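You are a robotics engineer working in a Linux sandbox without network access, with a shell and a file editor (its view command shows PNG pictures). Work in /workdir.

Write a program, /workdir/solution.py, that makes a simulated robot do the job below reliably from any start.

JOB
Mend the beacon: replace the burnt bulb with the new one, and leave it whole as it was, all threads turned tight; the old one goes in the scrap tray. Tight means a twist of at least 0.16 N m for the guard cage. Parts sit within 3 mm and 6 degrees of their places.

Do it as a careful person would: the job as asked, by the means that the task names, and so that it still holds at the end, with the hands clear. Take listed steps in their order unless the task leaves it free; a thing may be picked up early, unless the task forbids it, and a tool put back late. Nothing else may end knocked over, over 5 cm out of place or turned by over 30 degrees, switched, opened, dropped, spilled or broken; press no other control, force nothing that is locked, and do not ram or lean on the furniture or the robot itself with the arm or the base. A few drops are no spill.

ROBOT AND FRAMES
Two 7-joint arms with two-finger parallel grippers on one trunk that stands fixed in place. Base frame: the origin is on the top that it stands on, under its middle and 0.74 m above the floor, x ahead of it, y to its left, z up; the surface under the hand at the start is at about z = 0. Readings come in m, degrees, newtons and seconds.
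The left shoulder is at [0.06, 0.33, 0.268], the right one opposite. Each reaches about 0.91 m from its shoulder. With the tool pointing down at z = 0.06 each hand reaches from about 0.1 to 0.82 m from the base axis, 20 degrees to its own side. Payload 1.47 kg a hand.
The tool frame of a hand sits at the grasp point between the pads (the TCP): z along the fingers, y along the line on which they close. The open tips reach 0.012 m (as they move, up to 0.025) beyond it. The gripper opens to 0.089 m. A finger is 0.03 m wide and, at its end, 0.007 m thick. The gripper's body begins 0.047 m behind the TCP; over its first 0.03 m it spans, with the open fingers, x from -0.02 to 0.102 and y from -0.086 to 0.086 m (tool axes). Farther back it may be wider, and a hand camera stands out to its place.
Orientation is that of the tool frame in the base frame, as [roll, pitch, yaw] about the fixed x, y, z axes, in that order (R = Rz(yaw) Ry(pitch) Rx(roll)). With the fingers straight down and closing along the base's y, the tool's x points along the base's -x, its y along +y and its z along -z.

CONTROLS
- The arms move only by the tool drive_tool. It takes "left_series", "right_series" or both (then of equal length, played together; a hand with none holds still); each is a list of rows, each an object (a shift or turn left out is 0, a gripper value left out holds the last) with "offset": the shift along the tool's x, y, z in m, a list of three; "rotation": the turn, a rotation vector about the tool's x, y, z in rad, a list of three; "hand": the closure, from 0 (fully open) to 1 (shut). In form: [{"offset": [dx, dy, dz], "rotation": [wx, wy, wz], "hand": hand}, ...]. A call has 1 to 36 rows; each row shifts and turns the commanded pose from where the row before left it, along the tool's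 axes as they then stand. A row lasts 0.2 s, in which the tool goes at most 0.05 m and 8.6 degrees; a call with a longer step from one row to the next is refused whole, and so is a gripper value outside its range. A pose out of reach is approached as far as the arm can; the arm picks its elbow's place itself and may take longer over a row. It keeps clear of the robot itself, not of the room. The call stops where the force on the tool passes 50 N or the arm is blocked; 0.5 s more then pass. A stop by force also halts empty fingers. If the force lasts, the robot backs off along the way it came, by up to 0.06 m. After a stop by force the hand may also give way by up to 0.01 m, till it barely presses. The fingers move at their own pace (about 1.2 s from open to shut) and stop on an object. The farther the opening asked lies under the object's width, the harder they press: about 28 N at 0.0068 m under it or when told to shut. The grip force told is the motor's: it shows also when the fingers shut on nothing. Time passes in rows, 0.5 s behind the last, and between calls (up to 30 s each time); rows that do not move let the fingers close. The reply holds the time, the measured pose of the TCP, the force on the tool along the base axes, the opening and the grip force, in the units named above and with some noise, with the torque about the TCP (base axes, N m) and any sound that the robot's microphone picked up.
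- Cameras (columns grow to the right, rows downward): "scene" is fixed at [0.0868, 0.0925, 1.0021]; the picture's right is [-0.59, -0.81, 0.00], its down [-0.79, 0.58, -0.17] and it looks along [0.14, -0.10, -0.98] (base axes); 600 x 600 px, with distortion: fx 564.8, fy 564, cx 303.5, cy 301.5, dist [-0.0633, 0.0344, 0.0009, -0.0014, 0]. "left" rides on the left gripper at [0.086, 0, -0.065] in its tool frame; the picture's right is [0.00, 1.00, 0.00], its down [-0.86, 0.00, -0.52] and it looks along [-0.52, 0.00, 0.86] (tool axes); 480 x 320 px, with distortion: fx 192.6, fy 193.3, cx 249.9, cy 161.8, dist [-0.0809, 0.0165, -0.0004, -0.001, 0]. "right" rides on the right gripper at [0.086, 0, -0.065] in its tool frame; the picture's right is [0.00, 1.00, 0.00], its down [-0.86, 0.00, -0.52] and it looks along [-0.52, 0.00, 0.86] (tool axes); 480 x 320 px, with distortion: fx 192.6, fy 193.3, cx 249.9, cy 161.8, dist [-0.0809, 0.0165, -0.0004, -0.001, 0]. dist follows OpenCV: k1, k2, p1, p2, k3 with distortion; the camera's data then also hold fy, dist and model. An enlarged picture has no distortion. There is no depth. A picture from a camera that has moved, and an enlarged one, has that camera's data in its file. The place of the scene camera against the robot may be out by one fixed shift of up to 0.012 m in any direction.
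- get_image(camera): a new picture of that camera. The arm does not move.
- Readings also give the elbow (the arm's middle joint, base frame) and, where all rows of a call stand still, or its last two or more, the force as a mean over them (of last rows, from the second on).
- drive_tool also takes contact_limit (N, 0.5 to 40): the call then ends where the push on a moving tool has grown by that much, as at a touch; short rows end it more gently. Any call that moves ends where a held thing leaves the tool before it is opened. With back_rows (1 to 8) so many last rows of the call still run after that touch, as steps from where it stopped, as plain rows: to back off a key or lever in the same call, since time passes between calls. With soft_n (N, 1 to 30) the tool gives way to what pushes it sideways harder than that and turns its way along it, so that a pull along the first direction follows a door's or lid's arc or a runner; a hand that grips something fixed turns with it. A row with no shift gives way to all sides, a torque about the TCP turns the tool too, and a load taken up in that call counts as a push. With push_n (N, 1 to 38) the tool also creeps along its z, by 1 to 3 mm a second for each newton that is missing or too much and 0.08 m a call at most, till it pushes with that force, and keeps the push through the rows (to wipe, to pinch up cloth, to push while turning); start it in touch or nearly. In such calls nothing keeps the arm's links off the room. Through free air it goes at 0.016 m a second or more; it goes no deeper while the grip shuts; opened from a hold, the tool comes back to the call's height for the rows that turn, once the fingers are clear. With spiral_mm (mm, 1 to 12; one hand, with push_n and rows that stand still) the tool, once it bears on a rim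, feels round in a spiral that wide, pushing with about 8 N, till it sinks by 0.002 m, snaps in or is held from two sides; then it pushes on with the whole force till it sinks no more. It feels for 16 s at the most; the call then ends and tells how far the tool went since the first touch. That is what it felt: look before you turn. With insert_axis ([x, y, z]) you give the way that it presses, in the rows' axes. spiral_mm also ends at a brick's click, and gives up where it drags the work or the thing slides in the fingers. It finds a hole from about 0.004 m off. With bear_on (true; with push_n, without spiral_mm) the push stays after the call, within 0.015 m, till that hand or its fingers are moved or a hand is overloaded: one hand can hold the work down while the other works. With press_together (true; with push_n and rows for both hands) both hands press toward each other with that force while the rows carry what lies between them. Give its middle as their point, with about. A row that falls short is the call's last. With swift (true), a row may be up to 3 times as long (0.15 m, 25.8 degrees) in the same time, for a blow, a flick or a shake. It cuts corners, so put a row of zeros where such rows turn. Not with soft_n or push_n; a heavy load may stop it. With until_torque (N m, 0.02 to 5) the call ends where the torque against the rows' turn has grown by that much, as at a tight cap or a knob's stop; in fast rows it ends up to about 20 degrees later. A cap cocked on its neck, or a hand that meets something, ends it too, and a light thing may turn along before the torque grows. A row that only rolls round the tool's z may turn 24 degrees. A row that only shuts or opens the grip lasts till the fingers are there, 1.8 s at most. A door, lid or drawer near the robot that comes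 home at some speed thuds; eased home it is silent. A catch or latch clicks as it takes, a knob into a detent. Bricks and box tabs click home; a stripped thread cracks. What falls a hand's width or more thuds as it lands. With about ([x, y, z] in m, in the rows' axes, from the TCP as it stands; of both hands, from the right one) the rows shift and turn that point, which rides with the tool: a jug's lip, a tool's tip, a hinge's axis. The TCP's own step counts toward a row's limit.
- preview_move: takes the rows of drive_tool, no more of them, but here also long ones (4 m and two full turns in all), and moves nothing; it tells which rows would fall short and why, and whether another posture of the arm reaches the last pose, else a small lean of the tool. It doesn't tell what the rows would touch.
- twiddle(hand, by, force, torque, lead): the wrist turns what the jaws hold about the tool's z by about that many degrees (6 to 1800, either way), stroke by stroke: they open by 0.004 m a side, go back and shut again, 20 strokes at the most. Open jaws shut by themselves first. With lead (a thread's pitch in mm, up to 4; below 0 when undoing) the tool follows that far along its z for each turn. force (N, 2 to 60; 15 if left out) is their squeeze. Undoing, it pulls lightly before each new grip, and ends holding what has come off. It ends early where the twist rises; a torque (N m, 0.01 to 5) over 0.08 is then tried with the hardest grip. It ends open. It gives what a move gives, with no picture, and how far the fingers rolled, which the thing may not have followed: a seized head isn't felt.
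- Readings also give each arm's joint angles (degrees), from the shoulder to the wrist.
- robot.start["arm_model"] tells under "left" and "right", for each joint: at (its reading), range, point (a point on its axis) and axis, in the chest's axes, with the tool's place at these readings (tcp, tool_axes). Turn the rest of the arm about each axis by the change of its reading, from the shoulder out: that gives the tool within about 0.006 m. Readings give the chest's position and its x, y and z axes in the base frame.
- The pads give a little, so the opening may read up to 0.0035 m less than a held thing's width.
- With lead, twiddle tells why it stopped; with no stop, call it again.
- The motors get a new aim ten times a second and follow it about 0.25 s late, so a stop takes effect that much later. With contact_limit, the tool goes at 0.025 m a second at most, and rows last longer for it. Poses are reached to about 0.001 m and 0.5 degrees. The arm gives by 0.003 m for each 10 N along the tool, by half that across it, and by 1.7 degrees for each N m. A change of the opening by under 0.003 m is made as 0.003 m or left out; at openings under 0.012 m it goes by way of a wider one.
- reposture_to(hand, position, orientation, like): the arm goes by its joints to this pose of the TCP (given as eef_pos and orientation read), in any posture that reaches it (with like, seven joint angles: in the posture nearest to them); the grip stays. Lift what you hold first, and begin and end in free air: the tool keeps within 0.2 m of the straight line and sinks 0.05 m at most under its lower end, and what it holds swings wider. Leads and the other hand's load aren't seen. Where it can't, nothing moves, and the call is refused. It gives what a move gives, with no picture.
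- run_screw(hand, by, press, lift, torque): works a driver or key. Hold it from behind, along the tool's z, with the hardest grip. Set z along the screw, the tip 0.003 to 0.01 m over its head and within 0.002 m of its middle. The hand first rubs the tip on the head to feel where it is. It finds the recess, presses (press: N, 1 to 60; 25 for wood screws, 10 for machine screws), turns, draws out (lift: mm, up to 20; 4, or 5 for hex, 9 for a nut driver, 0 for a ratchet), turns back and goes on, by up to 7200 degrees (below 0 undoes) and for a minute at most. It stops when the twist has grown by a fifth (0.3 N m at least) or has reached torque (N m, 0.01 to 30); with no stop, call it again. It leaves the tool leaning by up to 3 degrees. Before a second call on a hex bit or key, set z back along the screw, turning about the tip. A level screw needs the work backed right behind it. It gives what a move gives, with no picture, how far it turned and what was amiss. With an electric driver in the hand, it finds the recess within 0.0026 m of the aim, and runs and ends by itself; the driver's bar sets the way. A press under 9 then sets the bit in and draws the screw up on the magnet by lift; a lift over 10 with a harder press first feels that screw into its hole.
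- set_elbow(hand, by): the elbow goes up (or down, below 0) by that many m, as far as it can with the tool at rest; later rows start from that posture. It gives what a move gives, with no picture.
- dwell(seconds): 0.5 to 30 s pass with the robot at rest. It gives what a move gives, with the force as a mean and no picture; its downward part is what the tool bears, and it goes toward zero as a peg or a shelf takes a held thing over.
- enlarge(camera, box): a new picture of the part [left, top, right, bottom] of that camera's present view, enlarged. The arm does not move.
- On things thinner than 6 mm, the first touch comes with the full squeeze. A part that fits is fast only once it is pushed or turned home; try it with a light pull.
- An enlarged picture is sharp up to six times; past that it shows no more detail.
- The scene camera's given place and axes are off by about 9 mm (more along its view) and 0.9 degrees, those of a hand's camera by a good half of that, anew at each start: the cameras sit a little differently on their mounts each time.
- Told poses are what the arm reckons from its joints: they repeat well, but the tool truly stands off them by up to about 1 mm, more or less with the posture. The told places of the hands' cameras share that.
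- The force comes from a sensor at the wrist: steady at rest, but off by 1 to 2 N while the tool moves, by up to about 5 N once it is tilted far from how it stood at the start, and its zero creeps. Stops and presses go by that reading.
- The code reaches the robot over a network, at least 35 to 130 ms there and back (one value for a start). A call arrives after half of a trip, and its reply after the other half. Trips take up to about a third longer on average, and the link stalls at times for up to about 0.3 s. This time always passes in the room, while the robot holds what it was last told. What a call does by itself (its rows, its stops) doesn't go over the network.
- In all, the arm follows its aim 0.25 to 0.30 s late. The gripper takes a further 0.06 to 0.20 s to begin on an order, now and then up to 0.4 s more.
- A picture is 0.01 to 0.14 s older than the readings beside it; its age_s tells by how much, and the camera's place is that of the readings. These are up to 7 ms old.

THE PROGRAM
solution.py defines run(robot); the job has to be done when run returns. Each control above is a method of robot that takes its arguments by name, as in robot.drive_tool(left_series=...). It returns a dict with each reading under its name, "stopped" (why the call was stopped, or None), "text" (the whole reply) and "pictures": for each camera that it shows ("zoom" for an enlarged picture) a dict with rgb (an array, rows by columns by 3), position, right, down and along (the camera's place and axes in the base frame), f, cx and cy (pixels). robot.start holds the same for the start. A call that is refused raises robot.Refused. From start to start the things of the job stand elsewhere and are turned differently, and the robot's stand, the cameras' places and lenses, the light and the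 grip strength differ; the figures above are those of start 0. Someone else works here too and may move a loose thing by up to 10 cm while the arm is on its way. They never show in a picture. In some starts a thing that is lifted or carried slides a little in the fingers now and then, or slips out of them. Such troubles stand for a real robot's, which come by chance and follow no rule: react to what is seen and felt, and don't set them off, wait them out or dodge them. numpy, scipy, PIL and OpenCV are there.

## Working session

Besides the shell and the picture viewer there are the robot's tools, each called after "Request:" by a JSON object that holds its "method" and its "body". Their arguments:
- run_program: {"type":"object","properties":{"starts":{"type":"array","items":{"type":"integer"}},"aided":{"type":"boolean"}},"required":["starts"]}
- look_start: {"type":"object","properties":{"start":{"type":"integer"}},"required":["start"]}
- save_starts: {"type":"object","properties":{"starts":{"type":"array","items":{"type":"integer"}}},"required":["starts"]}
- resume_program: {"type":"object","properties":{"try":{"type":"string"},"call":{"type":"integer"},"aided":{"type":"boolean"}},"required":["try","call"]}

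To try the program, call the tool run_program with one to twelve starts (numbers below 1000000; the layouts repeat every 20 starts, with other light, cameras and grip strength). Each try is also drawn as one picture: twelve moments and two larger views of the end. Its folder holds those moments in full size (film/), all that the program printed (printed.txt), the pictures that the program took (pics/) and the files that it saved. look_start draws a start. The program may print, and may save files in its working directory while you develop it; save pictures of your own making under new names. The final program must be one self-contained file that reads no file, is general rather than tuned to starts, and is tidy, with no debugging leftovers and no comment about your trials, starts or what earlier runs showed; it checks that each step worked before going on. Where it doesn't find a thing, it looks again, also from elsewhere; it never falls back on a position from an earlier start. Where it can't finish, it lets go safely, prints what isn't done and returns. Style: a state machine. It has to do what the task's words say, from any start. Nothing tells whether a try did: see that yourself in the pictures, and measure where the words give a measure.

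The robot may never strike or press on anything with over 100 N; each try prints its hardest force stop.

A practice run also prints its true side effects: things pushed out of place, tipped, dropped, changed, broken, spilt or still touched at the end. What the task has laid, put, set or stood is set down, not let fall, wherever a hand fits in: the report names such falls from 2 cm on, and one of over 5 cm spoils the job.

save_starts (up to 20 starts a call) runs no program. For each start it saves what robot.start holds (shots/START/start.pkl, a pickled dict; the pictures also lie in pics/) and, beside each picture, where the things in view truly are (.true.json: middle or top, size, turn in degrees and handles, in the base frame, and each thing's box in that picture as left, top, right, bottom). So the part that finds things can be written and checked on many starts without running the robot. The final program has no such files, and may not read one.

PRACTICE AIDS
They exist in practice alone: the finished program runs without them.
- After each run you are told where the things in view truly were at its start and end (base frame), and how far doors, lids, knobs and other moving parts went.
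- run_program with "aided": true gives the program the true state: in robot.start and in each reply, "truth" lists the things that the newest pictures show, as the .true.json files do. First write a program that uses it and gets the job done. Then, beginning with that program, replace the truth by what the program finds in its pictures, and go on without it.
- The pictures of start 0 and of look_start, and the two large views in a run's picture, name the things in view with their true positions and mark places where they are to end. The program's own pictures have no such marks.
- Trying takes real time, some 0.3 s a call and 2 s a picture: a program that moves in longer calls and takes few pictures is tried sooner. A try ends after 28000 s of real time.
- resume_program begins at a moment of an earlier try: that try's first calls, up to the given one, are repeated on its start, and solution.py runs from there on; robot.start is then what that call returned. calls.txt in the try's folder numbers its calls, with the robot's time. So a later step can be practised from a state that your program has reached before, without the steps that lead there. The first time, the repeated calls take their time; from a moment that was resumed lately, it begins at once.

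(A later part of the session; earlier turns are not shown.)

```bash
cd /workdir && sed -n 1,600p solution.py
```

```text
"""Mends the beacon: takes it apart, swaps the bulb, and builds it up again with the cage turned tight.

Things are found by fitting models of their edges to the pictures of the hand's camera. A state machine moves one
part at a time and decides on each move from where the parts were last seen, so a part that has been shifted or has
slipped is simply found again and dealt with from where it is.
"""
import collections
import copy
import enum
import functools
import itertools

import cv2
import numpy as np
from scipy.spatial import cKDTree
from scipy.spatial.transform import Rotation

MM = 0.001
UP = np.array([0.0, 0.0, 1.0])


# ---------------------------------------------------------------- geometry

def unit(v):
    return v / np.maximum(np.linalg.norm(v, axis=-1, keepdims=True), 1e-12)


def frame(position=(0, 0, 0), rotation=None):
    """A 4 x 4 pose."""
    pose = np.eye(4)
    pose[:3, 3] = position
    if rotation is not None:
        pose[:3, :3] = rotation
    return pose


def inverse(pose):
    return frame(-pose[:3, :3].T @ pose[:3, 3], pose[:3, :3].T)


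def apply(pose, points):
    return np.asarray(points) @ pose[:3, :3].T + pose[:3, 3]


def turned(axis, degrees):
    return frame(rotation=Rotation.from_euler(axis, degrees, degrees=True).as_matrix())


def twist(x):
    """The pose for a shift x[:3] and a rotation vector x[3:]."""
    return frame(x[:3], Rotation.from_rotvec(x[3:6]).as_matrix())


def shifted(pose, shift):
    return frame(shift) @ pose


def at_height(pose, z):
    return shifted(pose, (z - pose[2, 3]) * UP)


def angle_between(a, b):
    return np.degrees(np.arccos(np.clip(unit(a) @ unit(b), -1, 1)))


def tilt(pose):
    return angle_between(pose[:3, 2], UP)


def plumb(pose):
    """The pose with its tilt taken out."""
    return frame(pose[:3, 3]) @ turned("z", bearing(pose[:3, 0]))


def bearing(v):
    return np.degrees(np.arctan2(v[1], v[0]))


def apart(a, b):
    """The distance between points as seen from above."""
    return np.linalg.norm(np.asarray(a)[..., :2] - np.asarray(b)[..., :2], axis=-1)


def wrap(angle, period=360):
    return (angle + period / 2) % period - period / 2


def grid(*ranges):
    return np.array(list(itertools.product(*ranges)), float)


def span(half, step):
    return np.arange(-round(half / step), round(half / step) + 1) * step


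def between(low, high, step):
    return np.linspace(low, high, int(np.ceil(abs(high - low) / step)) + 1)


def circle(radius, z, step):
    a = between(0, 2 * np.pi, step / max(radius, step))[:-1]
    return np.c_[radius * np.cos(a), radius * np.sin(a), np.full(len(a), z)]


# ---------------------------------------------------------------- shapes

class Shape:
    """What shows of a thing and what room it takes, given in mm in its own frame."""

    def __init__(self, spacing):
        self.spacing = spacing
        self.creases, self.walls, self.wires = np.zeros((0, 6)), np.zeros((0, 6)), np.zeros((0, 7))
        self.patches, self.cloud = np.zeros((0, 3)), np.zeros((0, 3))
        self.caps, self.solids = [], []

    def _samples(self, corners):
        corners, samples = np.array(corners, float), []
        for a, b in zip(corners, corners[1:]):
            n = max(1, round(np.linalg.norm(b - a) / self.spacing))
            samples += [np.r_[(a + (b - a) * (k + 0.5) / n) * MM, unit(b - a)] for k in range(n)]
        return np.array(samples)

    def path(self, corners):
        self.creases = np.vstack([self.creases, self._samples(corners)])

    def ring(self, radius, z, centre=(0, 0), sides=None):
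        """A level circle, or a polygon with a side across x and this radius to its corners."""
        sides = sides or max(16, round(2 * np.pi * radius / self.spacing))
        angles = (np.arange(sides + 1) + 0.5) * 2 * np.pi / sides
        self.path([(centre[0] + radius * np.cos(a), centre[1] + radius * np.sin(a), z) for a in angles])

    def rectangle(self, x, y, z):
        self.path([(x, y, z), (-x, y, z), (-x, -y, z), (x, -y, z), (x, y, z)])

    def wire(self, corners, radius):
        samples = self._samples(corners)
        self.wires = np.vstack([self.wires, np.c_[samples, np.full(len(samples), radius * MM)]])

    def wall(self, radius, low, high):
        """A cylinder whose outline shows."""
        self.walls = np.vstack([self.walls, self._samples([(radius, 0, low), (radius, 0, high)])])

    def cap(self, radius, low, high):
        """The upper half of a spheroid whose outline shows."""
        self.caps.append((np.array([radius, radius, high - low]) * MM, low * MM * UP))

    def solid(self, profile, bore=-1.0):
        """A turned body, as (radius, z) upward, which hides what is behind it."""
        self.solids.append((np.array(profile, float) * MM, bore * MM))

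    def paint(self, *points):
        """Points that show the thing's colour."""
        self.patches = np.vstack([self.patches, np.vstack(points) * MM])

    def fill(self, *points):
        """Points on the bounds of the room that the thing takes."""
        self.cloud = np.vstack([self.cloud, np.vstack(points) * MM])

    def envelope(self, profile):
        for (r0, z0), (r1, z1) in zip(profile, profile[1:]):
            for s in between(0, 1, 3 / np.hypot(r1 - r0, z1 - z0)):
                self.fill(circle(r0 + s * (r1 - r0), z0 + s * (z1 - z0), 3))

    def slab(self, x, y, z):
        self.fill(grid(between(-x, x, 2.5), between(-y, y, 2.5), [z]))

    def hides(self, points, eye, depth=0.1):
        """Which of the points the solids hide from the eye."""
        steps = np.r_[1 * MM, 2 * MM, np.arange(3 * MM, depth, 3 * MM)]
        rays = points[:, None] + steps[:, None] * unit(eye - points)[:, None]
        radius, z = np.hypot(rays[..., 0], rays[..., 1]), rays[..., 2]
        hidden = np.zeros(len(points), bool)
        for profile, bore in self.solids:
            outer = np.interp(z, profile[:, 1], profile[:, 0], left=0, right=0)
            hidden |= ((radius < outer - 0.3 * MM) & (radius > bore + 0.3 * MM)).any(axis=1)
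        return hidden

    def edges(self, eye):
        """Points and directions of the edges and outlines, as they stand to the eye."""
        found = [self.creases]
        across = unit(np.cross(self.wires[:, 3:6], eye - self.wires[:, :3])) * self.wires[:, 6:]
        walls = self.walls[self.walls[:, 0] < np.hypot(*eye[:2])]
        for side in (-1, 1):
            found.append(np.c_[self.wires[:, :3] + side * across, self.wires[:, 3:6]])
            a = np.arctan2(eye[1], eye[0]) + side * np.arccos(walls[:, 0] / np.hypot(*eye[:2]))
            found.append(np.c_[walls[:, 0] * np.cos(a), walls[:, 0] * np.sin(a), walls[:, 2:]])
        for radii, centre in self.caps:
            toward = (eye - centre) / radii
            share = min(1 / (toward @ toward), 0.9)
            u = unit(np.cross(toward, UP + 1e-6))
            v, a = np.cross(unit(toward), u), np.radians(np.arange(0, 360, 4))[:, None]
            rim = share * toward + np.sqrt(1 - share) * (np.cos(a) * u + np.sin(a) * v)
            found.append(np.c_[centre + rim * radii, unit((np.cos(a) * v - np.sin(a) * u) * radii)][rim[:, 2] > 0])
        return np.hsplit(np.vstack(found), 2)


def beacon_shape():
    shape = Shape(3.0)
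    shape.rectangle(94.8, 65, 5.5)
    for side in (-1, 1):
        shape.ring(8, 9, (side * 82, 52))
        shape.ring(8, 9, (side * 82, -52))
        shape.path([(side * x, y, 15) for x, y in ((54, -13.6), (73.8, -13.6), (73.8, 13.6), (54, 13.6))])
        shape.ring(6.1, 21.7, (side * 62, 0), sides=6)
        shape.fill(circle(7, 13, 3) + (side * 82, 52, 0), circle(7, 13, 3) + (side * 82, -52, 0))
    shape.ring(29, 69.5)
    shape.ring(26, 69.5)
    shape.solid([(54, 0), (54, 38), (49, 48), (43, 57.5)])
    shape.solid([(29, 57), (29, 69.2)], bore=26)
    shape.paint(circle(48, 51, 12))
    shape.slab(95, 65, 6)
    shape.slab(74, 14, 22)
    shape.slab(14, 72, 40)
    shape.envelope([(56, 0), (55, 40), (43, 58), (29, 58), (29, 70), (0, 70)])
    return shape


def cage_shape():
    shape = Shape(2.0)
    for radius, z in ((34, 0), (34, 15.3), (29.3, 0), (29.3, 15.3), (16.3, 77), (14.8, 96)):
        shape.ring(radius, z)
    shape.wall(34, 0, 15.3)
    shape.wall(16.3, 77, 94)
    for angle in range(0, 360, 60):
        shape.wire(apply(turned("z", angle), [(31.7, 0, 17), (31.7, 0, 62), (25.9, 0, 74), (17, 0, 77.4)]), 1.6)
    shape.solid([(34, 0.3), (34, 15)], bore=29.3)
    shape.solid([(16.3, 77.3), (16.3, 94), (14.8, 95.7)])
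    shape.paint(circle(16.5, 85, 6), circle(9, 96, 6))
    shape.envelope([(34, 0), (34, 62), (27, 76), (16, 80), (16, 96), (0, 96)])
    return shape


def dome_shape():
    shape = Shape(2.0)
    shape.ring(25.3, 0)
    shape.ring(23.2, 0)
    shape.wall(25.8, 0, 57)
    shape.cap(25.1, 58, 75.3)
    shape.solid([(25.2, 0.1), (25.2, 55), (23, 62), (17.5, 68), (9, 72)])
    shape.paint(circle(25.4, 25, 12), circle(25.4, 45, 12), circle(18, 69, 12))
    shape.envelope([(26, 0), (26, 60), (18, 70), (0, 74)])
    return shape


def collar_shape():
    shape = Shape(2.0)
    for radius, z in ((20.5, 0.4), (14.4, 0), (19.7, 26), (13.4, 26)):
        shape.ring(radius, z)
    shape.wall(20.4, 1, 25)
    shape.solid([(20.2, 0.6), (20.2, 25.4)], bore=13.6)
    shape.paint(circle(17, 0, 8), circle(20.5, 16, 8), circle(17, 26, 8))
    shape.envelope([(20.5, 0), (20.5, 26), (0, 26)])
    return shape


def bulb_shape():
    shape = Shape(1.5)
    for radius, z in ((17.4, 0.2), (18.4, 4.8), (4.9, 58.6)):
        shape.ring(radius, z)
    shape.ring(12.7, 14.4, sides=6)
    shape.ring(12.5, 57.3, sides=6)
    for angle in range(0, 360, 60):
        shape.path(apply(turned("z", angle + 30), [(12.5, 0, 14.4), (12.5, 0, 56)]))
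        for z in (21.7, 31.7, 41.7, 51.7):
            chip = [(11.3, 3.1 * a, z + 3.3 * b) for a, b in ((-1, -1), (1, -1), (1, 1), (-1, 1), (-1, -1))]
            shape.path(apply(turned("z", angle), chip))
    shape.solid([(17.2, 0.5), (18.3, 4.5)])
    shape.solid([(11, 3), (11, 57.3)])
    shape.paint(circle(11.6, 27, 5), circle(11.6, 37, 5), circle(11.6, 47, 5), circle(8, 58, 8))
    shape.envelope([(19, 0), (19, 5), (12.5, 5), (12.5, 58), (0, 58)])
    return shape


def tray_shape():
    shape = Shape(4.0)
    shape.rectangle(74.5, 59.5, 29)
    shape.paint(grid([-50, -25, 0, 25, 50], [-35, 0, 35], [4]))
    shape.slab(72, 57, 4)
    for side in (-1, 1):
        shape.fill(grid([side * 72, side * 75], between(-60, 60, 2.5), [30]),
                   grid(between(-75, 75, 2.5), [side * 57, side * 60], [30]))
    return shape


def leaflet_shape():
    """An easel that faces its own -y."""
    shape = Shape(8.0)
    foot, head = np.array([0, -94, 1]), np.array([0, 53, 265])
    width = np.array([211, 0, 0])
    shape.path([head - width, foot - width, foot + width, head + width])
    shape.paint([foot + a * width + b * (head - foot) for a, b in grid(span(0.9, 0.15), [0.08, 0.3, 0.5])])
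    shape.fill([foot + a * width + b * (head - foot) for a, b in grid(span(1, 0.0125), between(0, 1, 0.02))])
    shape.fill(grid(between(-210, 210, 2.5), between(53, 97, 2.5), [265]))
    return shape


# ---------------------------------------------------------------- vision

PLAIN, SURE, LIKELY = 0.63, 0.5, 0.3                    # likenesses: beyond doubt, good enough, worth a closer look
COARSE = np.array([5, 4, 3, 2, 1.5, 1, 1, 0.7]) * MM    # how far edges are looked for, round by round of a fit
FINE = np.array([2, 1.5, 1, 1, 0.7, 0.6]) * MM
HELD = 0.01                                             # the spread of what a fit may not change

COLOURS = {                                             # red, green and blue are shares of the table's grey
    "orange": lambda r, g, b: (r - b > 0.45 * r) & (g - b > 0.2 * r),
    "red": lambda r, g, b: (r - g > 0.3 * r + 0.05) & (g - b < 0.2 * r),
    "blue": lambda r, g, b: b - r > 0.35 * b + 0.03,
    "light": lambda r, g, b: (r > 1.1) & (g > 0.95) & (r > 0.9 * b),
    "paper": lambda r, g, b: (r > 1.3) & (g > 1.2) & (b > 1.05),
    "dark": lambda r, g, b: (g < 0.72) & (b < 0.65) & (r - g < 0.5),
    "steel": lambda r, g, b: (r < 1.15 * b) & (r > 0.55 * b) & (g > 0.3),
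}


def finger_reach(opening):
    """How far the tips stand beyond the TCP; their links swing as they close."""
    return np.sqrt(0.055 ** 2 - (opening / 2 - 0.009) ** 2) - 0.030


def finger_boxes(opening):
    """Corners (low, high) of boxes round the fingers and the palm, in the tool frame."""
    half, tip = opening / 2, finger_reach(opening)
    boxes = [((-0.025, -0.086, -0.08), (0.022, 0.086, -0.046))]
    for depth, outer, top, bottom in ((0.0155, half + 0.008, tip - 0.012, tip),
                                      (0.016, half + 0.017, tip - 0.036, tip - 0.012),
                                      (0.02, half + 0.03, tip - 0.05, tip - 0.036),
                                      (0.02, half + 0.045, -0.046, tip - 0.05)):
        boxes.append(((-depth, half, top), (depth, outer, bottom)))
        boxes.append(((-depth, -outer, top), (depth, -half, bottom)))
    return np.array(boxes)


def camera_pose(picture):
    return frame(picture["position"], np.column_stack([picture[axis] for axis in ("right", "down", "along")]))


class View:
    """An undistorted picture from a hand's camera; mount is the correction to that camera's told place."""

    def __init__(self, picture, mount, tool, opening, grey=None):
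        self.told, self.mount, self.tool = camera_pose(picture), mount, tool
        self.focal, self.centre = float(picture["f"]), np.array([picture["cx"], picture["cy"]])
        self.size, self.slack = np.array(picture["rgb"].shape[1::-1]), 1.0     # an edge is true to `slack` pixels
        self.hand_depth = self._hand_depth(opening)
        self.rgb = cv2.GaussianBlur(picture["rgb"].astype(np.float32), (0, 0), 0.9)
        self._find_edges(self.rgb, 180 / (cv2.GaussianBlur(self.rgb, (0, 0), 10) + 50))
        self.grey = np.median(self.rgb[np.isinf(self.hand_depth)], axis=0) if grey is None else grey
        self.colours = {name: test(*np.moveaxis(self.rgb / self.grey, 2, 0)) for name, test in COLOURS.items()}

    @property
    def pose(self):
        return self.told @ self.mount

    def _rays(self, pixels):
        return np.concatenate([(pixels - self.centre) / self.focal, np.ones_like(pixels[..., :1])], -1)

    def _hand_depth(self, opening):
        """For each pixel, the depth at which the hand blocks the view."""
        camera = inverse(self.tool) @ self.pose
        pixels = np.dstack(np.meshgrid(*(np.arange(0.5, n, 2) for n in self.size)))
        rays = self._rays(pixels) @ camera[:3, :3].T
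        depth = np.full(rays.shape[:2], np.inf, np.float32)
        for box in finger_boxes(opening):
            cuts = (box - camera[:3, 3])[:, None, None] / np.where(rays == 0, 1e-9, rays)
            enter, leave = cuts.min(axis=0).max(axis=-1), cuts.max(axis=0).min(axis=-1)
            depth = np.where((0 < enter) & (enter < leave), np.minimum(depth, enter), depth)
        return cv2.erode(cv2.resize(depth, tuple(self.size.tolist()), interpolation=cv2.INTER_NEAREST), np.ones((3, 3)))

    def _find_edges(self, image, gain=1):
        """Keeps the gradients and, for each of eight directions, the distance to the nearest edge with that normal."""
        self.gradients = [gain * cv2.Sobel(image, cv2.CV_32F, *order, scale=1 / 8) for order in ((1, 0), (0, 1))]
        self.faintest = max(2.0, 3.2 * np.percentile(np.linalg.norm(np.dstack(self.gradients), axis=2), 25))
        channel = np.hypot(*self.gradients).argmax(axis=2)[..., None]
        dx, dy = (np.take_along_axis(g, channel, 2)[..., 0] for g in self.gradients)
        edges = cv2.Canny((dx * 32).astype(np.int16), (dy * 32).astype(np.int16),
                          24 * self.faintest, 40 * self.faintest, L2gradient=True) > 0
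        normal = np.degrees(np.arctan2(dy, dx))
        self.edge_distances = np.array([
            cv2.distanceTransform((~edges | (np.abs(wrap(normal - 22.5 * k, 180)) > 22)).astype(np.uint8),
                                  cv2.DIST_L2, 3) for k in range(8)])

    def silhouettes(self, colour):
        """This view reduced to the filled outlines of what has the colour."""
        mask = cv2.morphologyEx(self.colours[colour].astype(np.uint8), cv2.MORPH_CLOSE, np.ones((5, 5)))
        contours = cv2.findContours(mask, cv2.RETR_EXTERNAL, cv2.CHAIN_APPROX_SIMPLE)[0]
        view = copy.copy(self)
        view.hand_depth = cv2.erode(self.hand_depth, np.ones((25, 25)))
        filled = cv2.drawContours(np.zeros_like(self.rgb), contours, -1, (100, 100, 100), cv2.FILLED)
        view._find_edges(cv2.GaussianBlur(cv2.drawContours(filled, contours, -1, (25, 25, 25)), (0, 0), 0.9))
        view.slack = 2.0
        return view

    def pixels(self, points):
        """Pixels of points given in the camera's frame."""
        return self.centre + self.focal * points[..., :2] / np.maximum(points[..., 2:], 1e-3)

    def project(self, points):
        return self.pixels(apply(inverse(self.pose), points))

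    def pixel_size(self, point):
        return np.linalg.norm(point - self.pose[:3, 3]) / self.focal

    def locate(self, points, shifts=np.zeros(3)):
        """Rows and columns of the points after each shift, and which are in the picture and not behind the hand."""
        camera = inverse(self.pose)
        x, y, depth = map(np.add.outer, np.float32(shifts @ camera[:3, :3].T).T, np.float32(apply(camera, points)).T)
        scale, (width, height) = self.focal / np.maximum(depth, 1e-3), self.size.tolist()
        u = np.clip(x * scale + float(self.centre[0] + 0.5), 0, width - 1).astype(int)
        v = np.clip(y * scale + float(self.centre[1] + 0.5), 0, height - 1).astype(int)
        return v, u, (u > 2) & (v > 2) & (u < width - 3) & (v < height - 3) & (depth < self.hand_depth[v, u])

    def unhidden(self, points, shape, pose, others):
        """Which own-frame points of a shape neither it nor one of the other (shape, pose) pairs hides."""
        eye = self.pose[:3, 3]
        shown = ~shape.hides(points, apply(inverse(pose), eye))
        for other, place in others:
            shown &= ~other.hides(apply(inverse(place) @ pose, points), apply(inverse(place), eye), 0.18)
        return shown

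    def outline(self, shape, pose, others=(), thinning=1):
        """The shape's unhidden edges at this pose: own-frame points, their pixels and their normals."""
        points, directions = (a[::thinning] for a in shape.edges(apply(inverse(pose), self.pose[:3, 3])))
        shown = self.unhidden(points, shape, pose, others)
        points, directions = points[shown], directions[shown]
        pixels = self.project(apply(pose, points))
        along = self.project(apply(pose, points + 1e-4 * directions)) - pixels
        return points, pixels, unit(along[:, ::-1] * [1, -1])

    def match(self, shape, pose, others, reach):
        """For each edge point in sight: the point, its pixel and normal, and the nearest edge's offset and weight."""
        points, pixels, normals = self.outline(shape, pose, others)
        seen = self.locate(apply(pose, points))[2]
        points, pixels, normals = points[seen], pixels[seen], normals[seen]
        if not seen.any():
            return points, pixels, normals, np.zeros(0), np.zeros(0)
        steps = span(reach + 1, 0.5)
        line = (pixels[:, None] + steps[:, None] * normals[:, None]).astype(np.float32)
        dx, dy = (cv2.remap(g, line[..., 0], line[..., 1], cv2.INTER_LINEAR) for g in self.gradients)
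        nx, ny = normals[:, 0, None, None], normals[:, 1, None, None]
        across, along = np.linalg.norm(dx * nx + dy * ny, axis=2), np.linalg.norm(dx * ny - dy * nx, axis=2)
        before, here, after = across[:, :-2], across[:, 1:-1], across[:, 2:]
        peak = (here >= before) & (here > after) & (here > self.faintest) & (here > 2 * along[:, 1:-1])
        weight = peak * here / (here + 3 * self.faintest)
        best = np.arange(len(pixels)), (weight * np.exp(-(steps[1:-1] / reach) ** 2)).argmax(axis=1)
        curvature = np.minimum(before[best] - 2 * here[best] + after[best], -1e-6)
        offset = steps[1:-1][best[1]] + np.clip(0.25 * (before[best] - after[best]) / curvature, -0.5, 0.5)
        return points, pixels, normals, offset, weight[best]

    def coloured(self, thing, pose, shifts, others):
        """For each shift, how well the thing's place has its colour, from 0 to 1."""
        if thing.colour is None:
            return np.ones(len(shifts))
        patches = thing.shape.patches[self.unhidden(thing.shape.patches, thing.shape, pose, others)]
        v, u, seen = self.locate(apply(pose, patches), shifts)
        share = (self.colours[thing.colour][v, u] & seen).sum(axis=1) / np.maximum(seen.sum(axis=1), 3)
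        return np.minimum(1, share / 0.55)

    def likeness(self, thing, pose, others=()):
        """How well the picture shows the thing at this pose, from 0 to 1."""
        reach = max(self.slack, 0.5 * MM / self.pixel_size(pose[:3, 3]))
        *_, offset, weight = self.match(thing.shape, pose, others, reach)
        edges = np.sum((weight > 0) & (np.abs(offset) < reach)) / max(len(offset), 40)
        return edges * self.coloured(thing, pose, np.zeros((1, 3)), others)[0]

    def spill(self, thing, pose):
        """The share of the ground just outside a convex thing's outline that has its colour."""
        hull = cv2.convexHull(np.float32(self.project(thing.points(pose))))[:, 0]
        outside = hull + unit(hull - hull.mean(axis=0)) * 2 * MM / self.pixel_size(pose[:3, 3])
        u, v = np.clip(outside, 0, self.size - 1).round().astype(int).T
        return self.colours[thing.colour][v, u].mean()

    def rough_likeness(self, thing, pose, shifts, tolerance, others):
        """A quick likeness for each of many shifts of one pose."""
        scores = self.coloured(thing, pose, shifts, others)
        likely = scores > 0.4
        if not likely.any():
            return 0 * scores
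        thinning = 1 + (len(thing.shape.creases) + 2 * len(thing.shape.wires)) // 170
        points, _, normals = self.outline(thing.shape, pose, others, thinning)
        bins = np.round(np.degrees(np.arctan2(normals[:, 1], normals[:, 0])) / 22.5).astype(int) % 8
        v, u, seen = self.locate(apply(pose, points), shifts[likely])
        reach = max(2.0, float(tolerance / self.pixel_size(pose[:3, 3])))
        hits = np.maximum(0, 1 - (self.edge_distances[bins, v, u] / reach) ** 2) * seen
        scores[likely] *= hits.sum(axis=1) / np.maximum(seen.sum(axis=1), max(0.5 * len(points), 20))
        return scores * likely


def scan(views, thing, poses, shifts, tolerance, others=()):
    """Tries every pose with every shift; gives (score, pose) of each pose's best shift."""
    results = []
    for pose in poses:
        scores = np.mean([view.rough_likeness(thing, pose, shifts, tolerance, others) for view in views], axis=0)
        results.append((scores.max(), shifted(pose, shifts[scores.argmax()])))
    return results


def best(results, count=1):
    return sorted(results, key=lambda result: -result[0])[:count]


def prefer(expected, unexpected):
    """The best (likeness, pose); an unexpected one has to be clearly better."""
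    return max([(likeness + 0.07, likeness, pose) for likeness, pose in expected]
               + [(likeness, likeness, pose) for likeness, pose in unexpected], key=lambda result: result[0])[1:]


def adjust(sights, spread, reaches):
    """Fits parameters x, expected within `spread` of zero, so that the edges of shapes meet those in pictures.

    Each sight is (view, shape, others, place); place(x) gives the shape's pose and the camera's mount.
    """
    x = np.zeros(len(spread))
    for reach in reaches:
        terms = []
        for view, shape, others, place in sights:
            pose, view.mount = place(x)
            size = view.pixel_size(pose[:3, 3])
            window = max(1.5 * view.slack, reach / size)
            points, pixels, normals, offset, weight = view.match(shape, pose, others, window)
            slopes = []
            for nudge in np.eye(len(x)) * 1e-5:
                moved, mount = place(x + nudge)
                slopes.append(((view.pixels(apply(inverse(view.told @ mount) @ moved, points)) - pixels)
                               * normals).sum(axis=1) / 1e-5)
            noise = 0.8 + 0.5 * MM / size
            terms.append(np.c_[np.transpose(slopes), offset, weight / noise ** 2, np.full(len(offset), window)])
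        terms = np.vstack(terms)
        slopes, (offset, weight, window) = terms[:, :-3], terms[:, -3:].T
        step = np.zeros(len(x))
        for _ in range(4):
            robust = weight / (1 + (2.5 * (offset - slopes @ step) / window) ** 2)
            step = np.linalg.solve(slopes.T @ (robust[:, None] * slopes) + np.diag(1 / np.square(spread)),
                                   slopes.T @ (robust * offset) - x / np.square(spread))
        x += step
    return x


def refine(views, thing, pose, spread, others=(), about=None, reaches=FINE):
    """Fits a pose that may shift (mm) and turn (degrees) by `spread` along the axes of the frame `about`.

    Gives (likeness, pose).
    """
    about = frame(pose[:3, 3]) if about is None else about
    spread = np.r_[np.multiply(spread[:3], MM), np.radians(spread[3:])]

    def fitted(start, reaches):
        local = inverse(about) @ start
        sights = [(view, thing.shape, others, lambda x, mount=view.mount: (about @ twist(x) @ local, mount))
                  for view in views]
        fit = about @ twist(adjust(sights, spread, reaches)) @ local
        return np.mean([view.likeness(thing, fit, others) for view in views]), fit

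    results = [fitted(pose, reaches)]
    if len(thing.shape.wires) and LIKELY < results[0][0] < PLAIN:       # a wire may have been met by its far side
        results += [fitted(results[0][1] @ turned("z", spin), FINE[2:]) for spin in (-6, 6)]
    return best(results)[0]


# ---------------------------------------------------------------- the things on the bench

PITCH, THREAD = 0.002, 0.006    # of the cage's thread: its rise per turn and in all
CELL = 0.004                    # of the height map
MAP_CORNER, MAP_SIZE = np.array([-0.3, -1.0]), np.array([350, 500])


class Thing:
    def __init__(self, name, shape, colour):
        self.name, self.shape, self.colour = name, shape, colour
        self.pose = None

    def points(self, pose=None):
        return apply(self.pose if pose is None else pose, self.shape.cloud)


class Part(Thing):
    """A loose part, with its origin in the middle of its foot and z along its axis.

    width: between the jaws; floor: how near its foot the fingers may come; seat: its foot's height in the beacon;
    lying: its tilt when it lies on its side; sides: 6, or 0 for a round part.
    """

    def __init__(self, name, shape, colour, width, floor, seat, lying, sides):
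        super().__init__(name, shape, colour)
        self.width, self.floor, self.seat, self.lying, self.sides = width, floor, seat, lying, sides
        self.height = shape.cloud[:, 2].max()
        self.shaded = Thing(name, shape, None)      # in the hand's shadow its colour tells nothing

    def middle(self, pose=None):
        return apply(self.pose if pose is None else pose, self.height / 2 * UP)

    def flipped(self, pose):
        """The pose end for end."""
        return pose @ frame(self.height * UP) @ turned("y", 180)

    def attitudes(self, tilts):
        """The part's poses at these tilts in all headings, resting on z = 0 with its middle over the origin."""
        poses = []
        for angle in tilts:
            for heading in range(0, 360, 15) if angle % 180 else [0]:
                for spin in range(0, 60, 30 if angle % 180 else 15) if self.sides else [0]:
```

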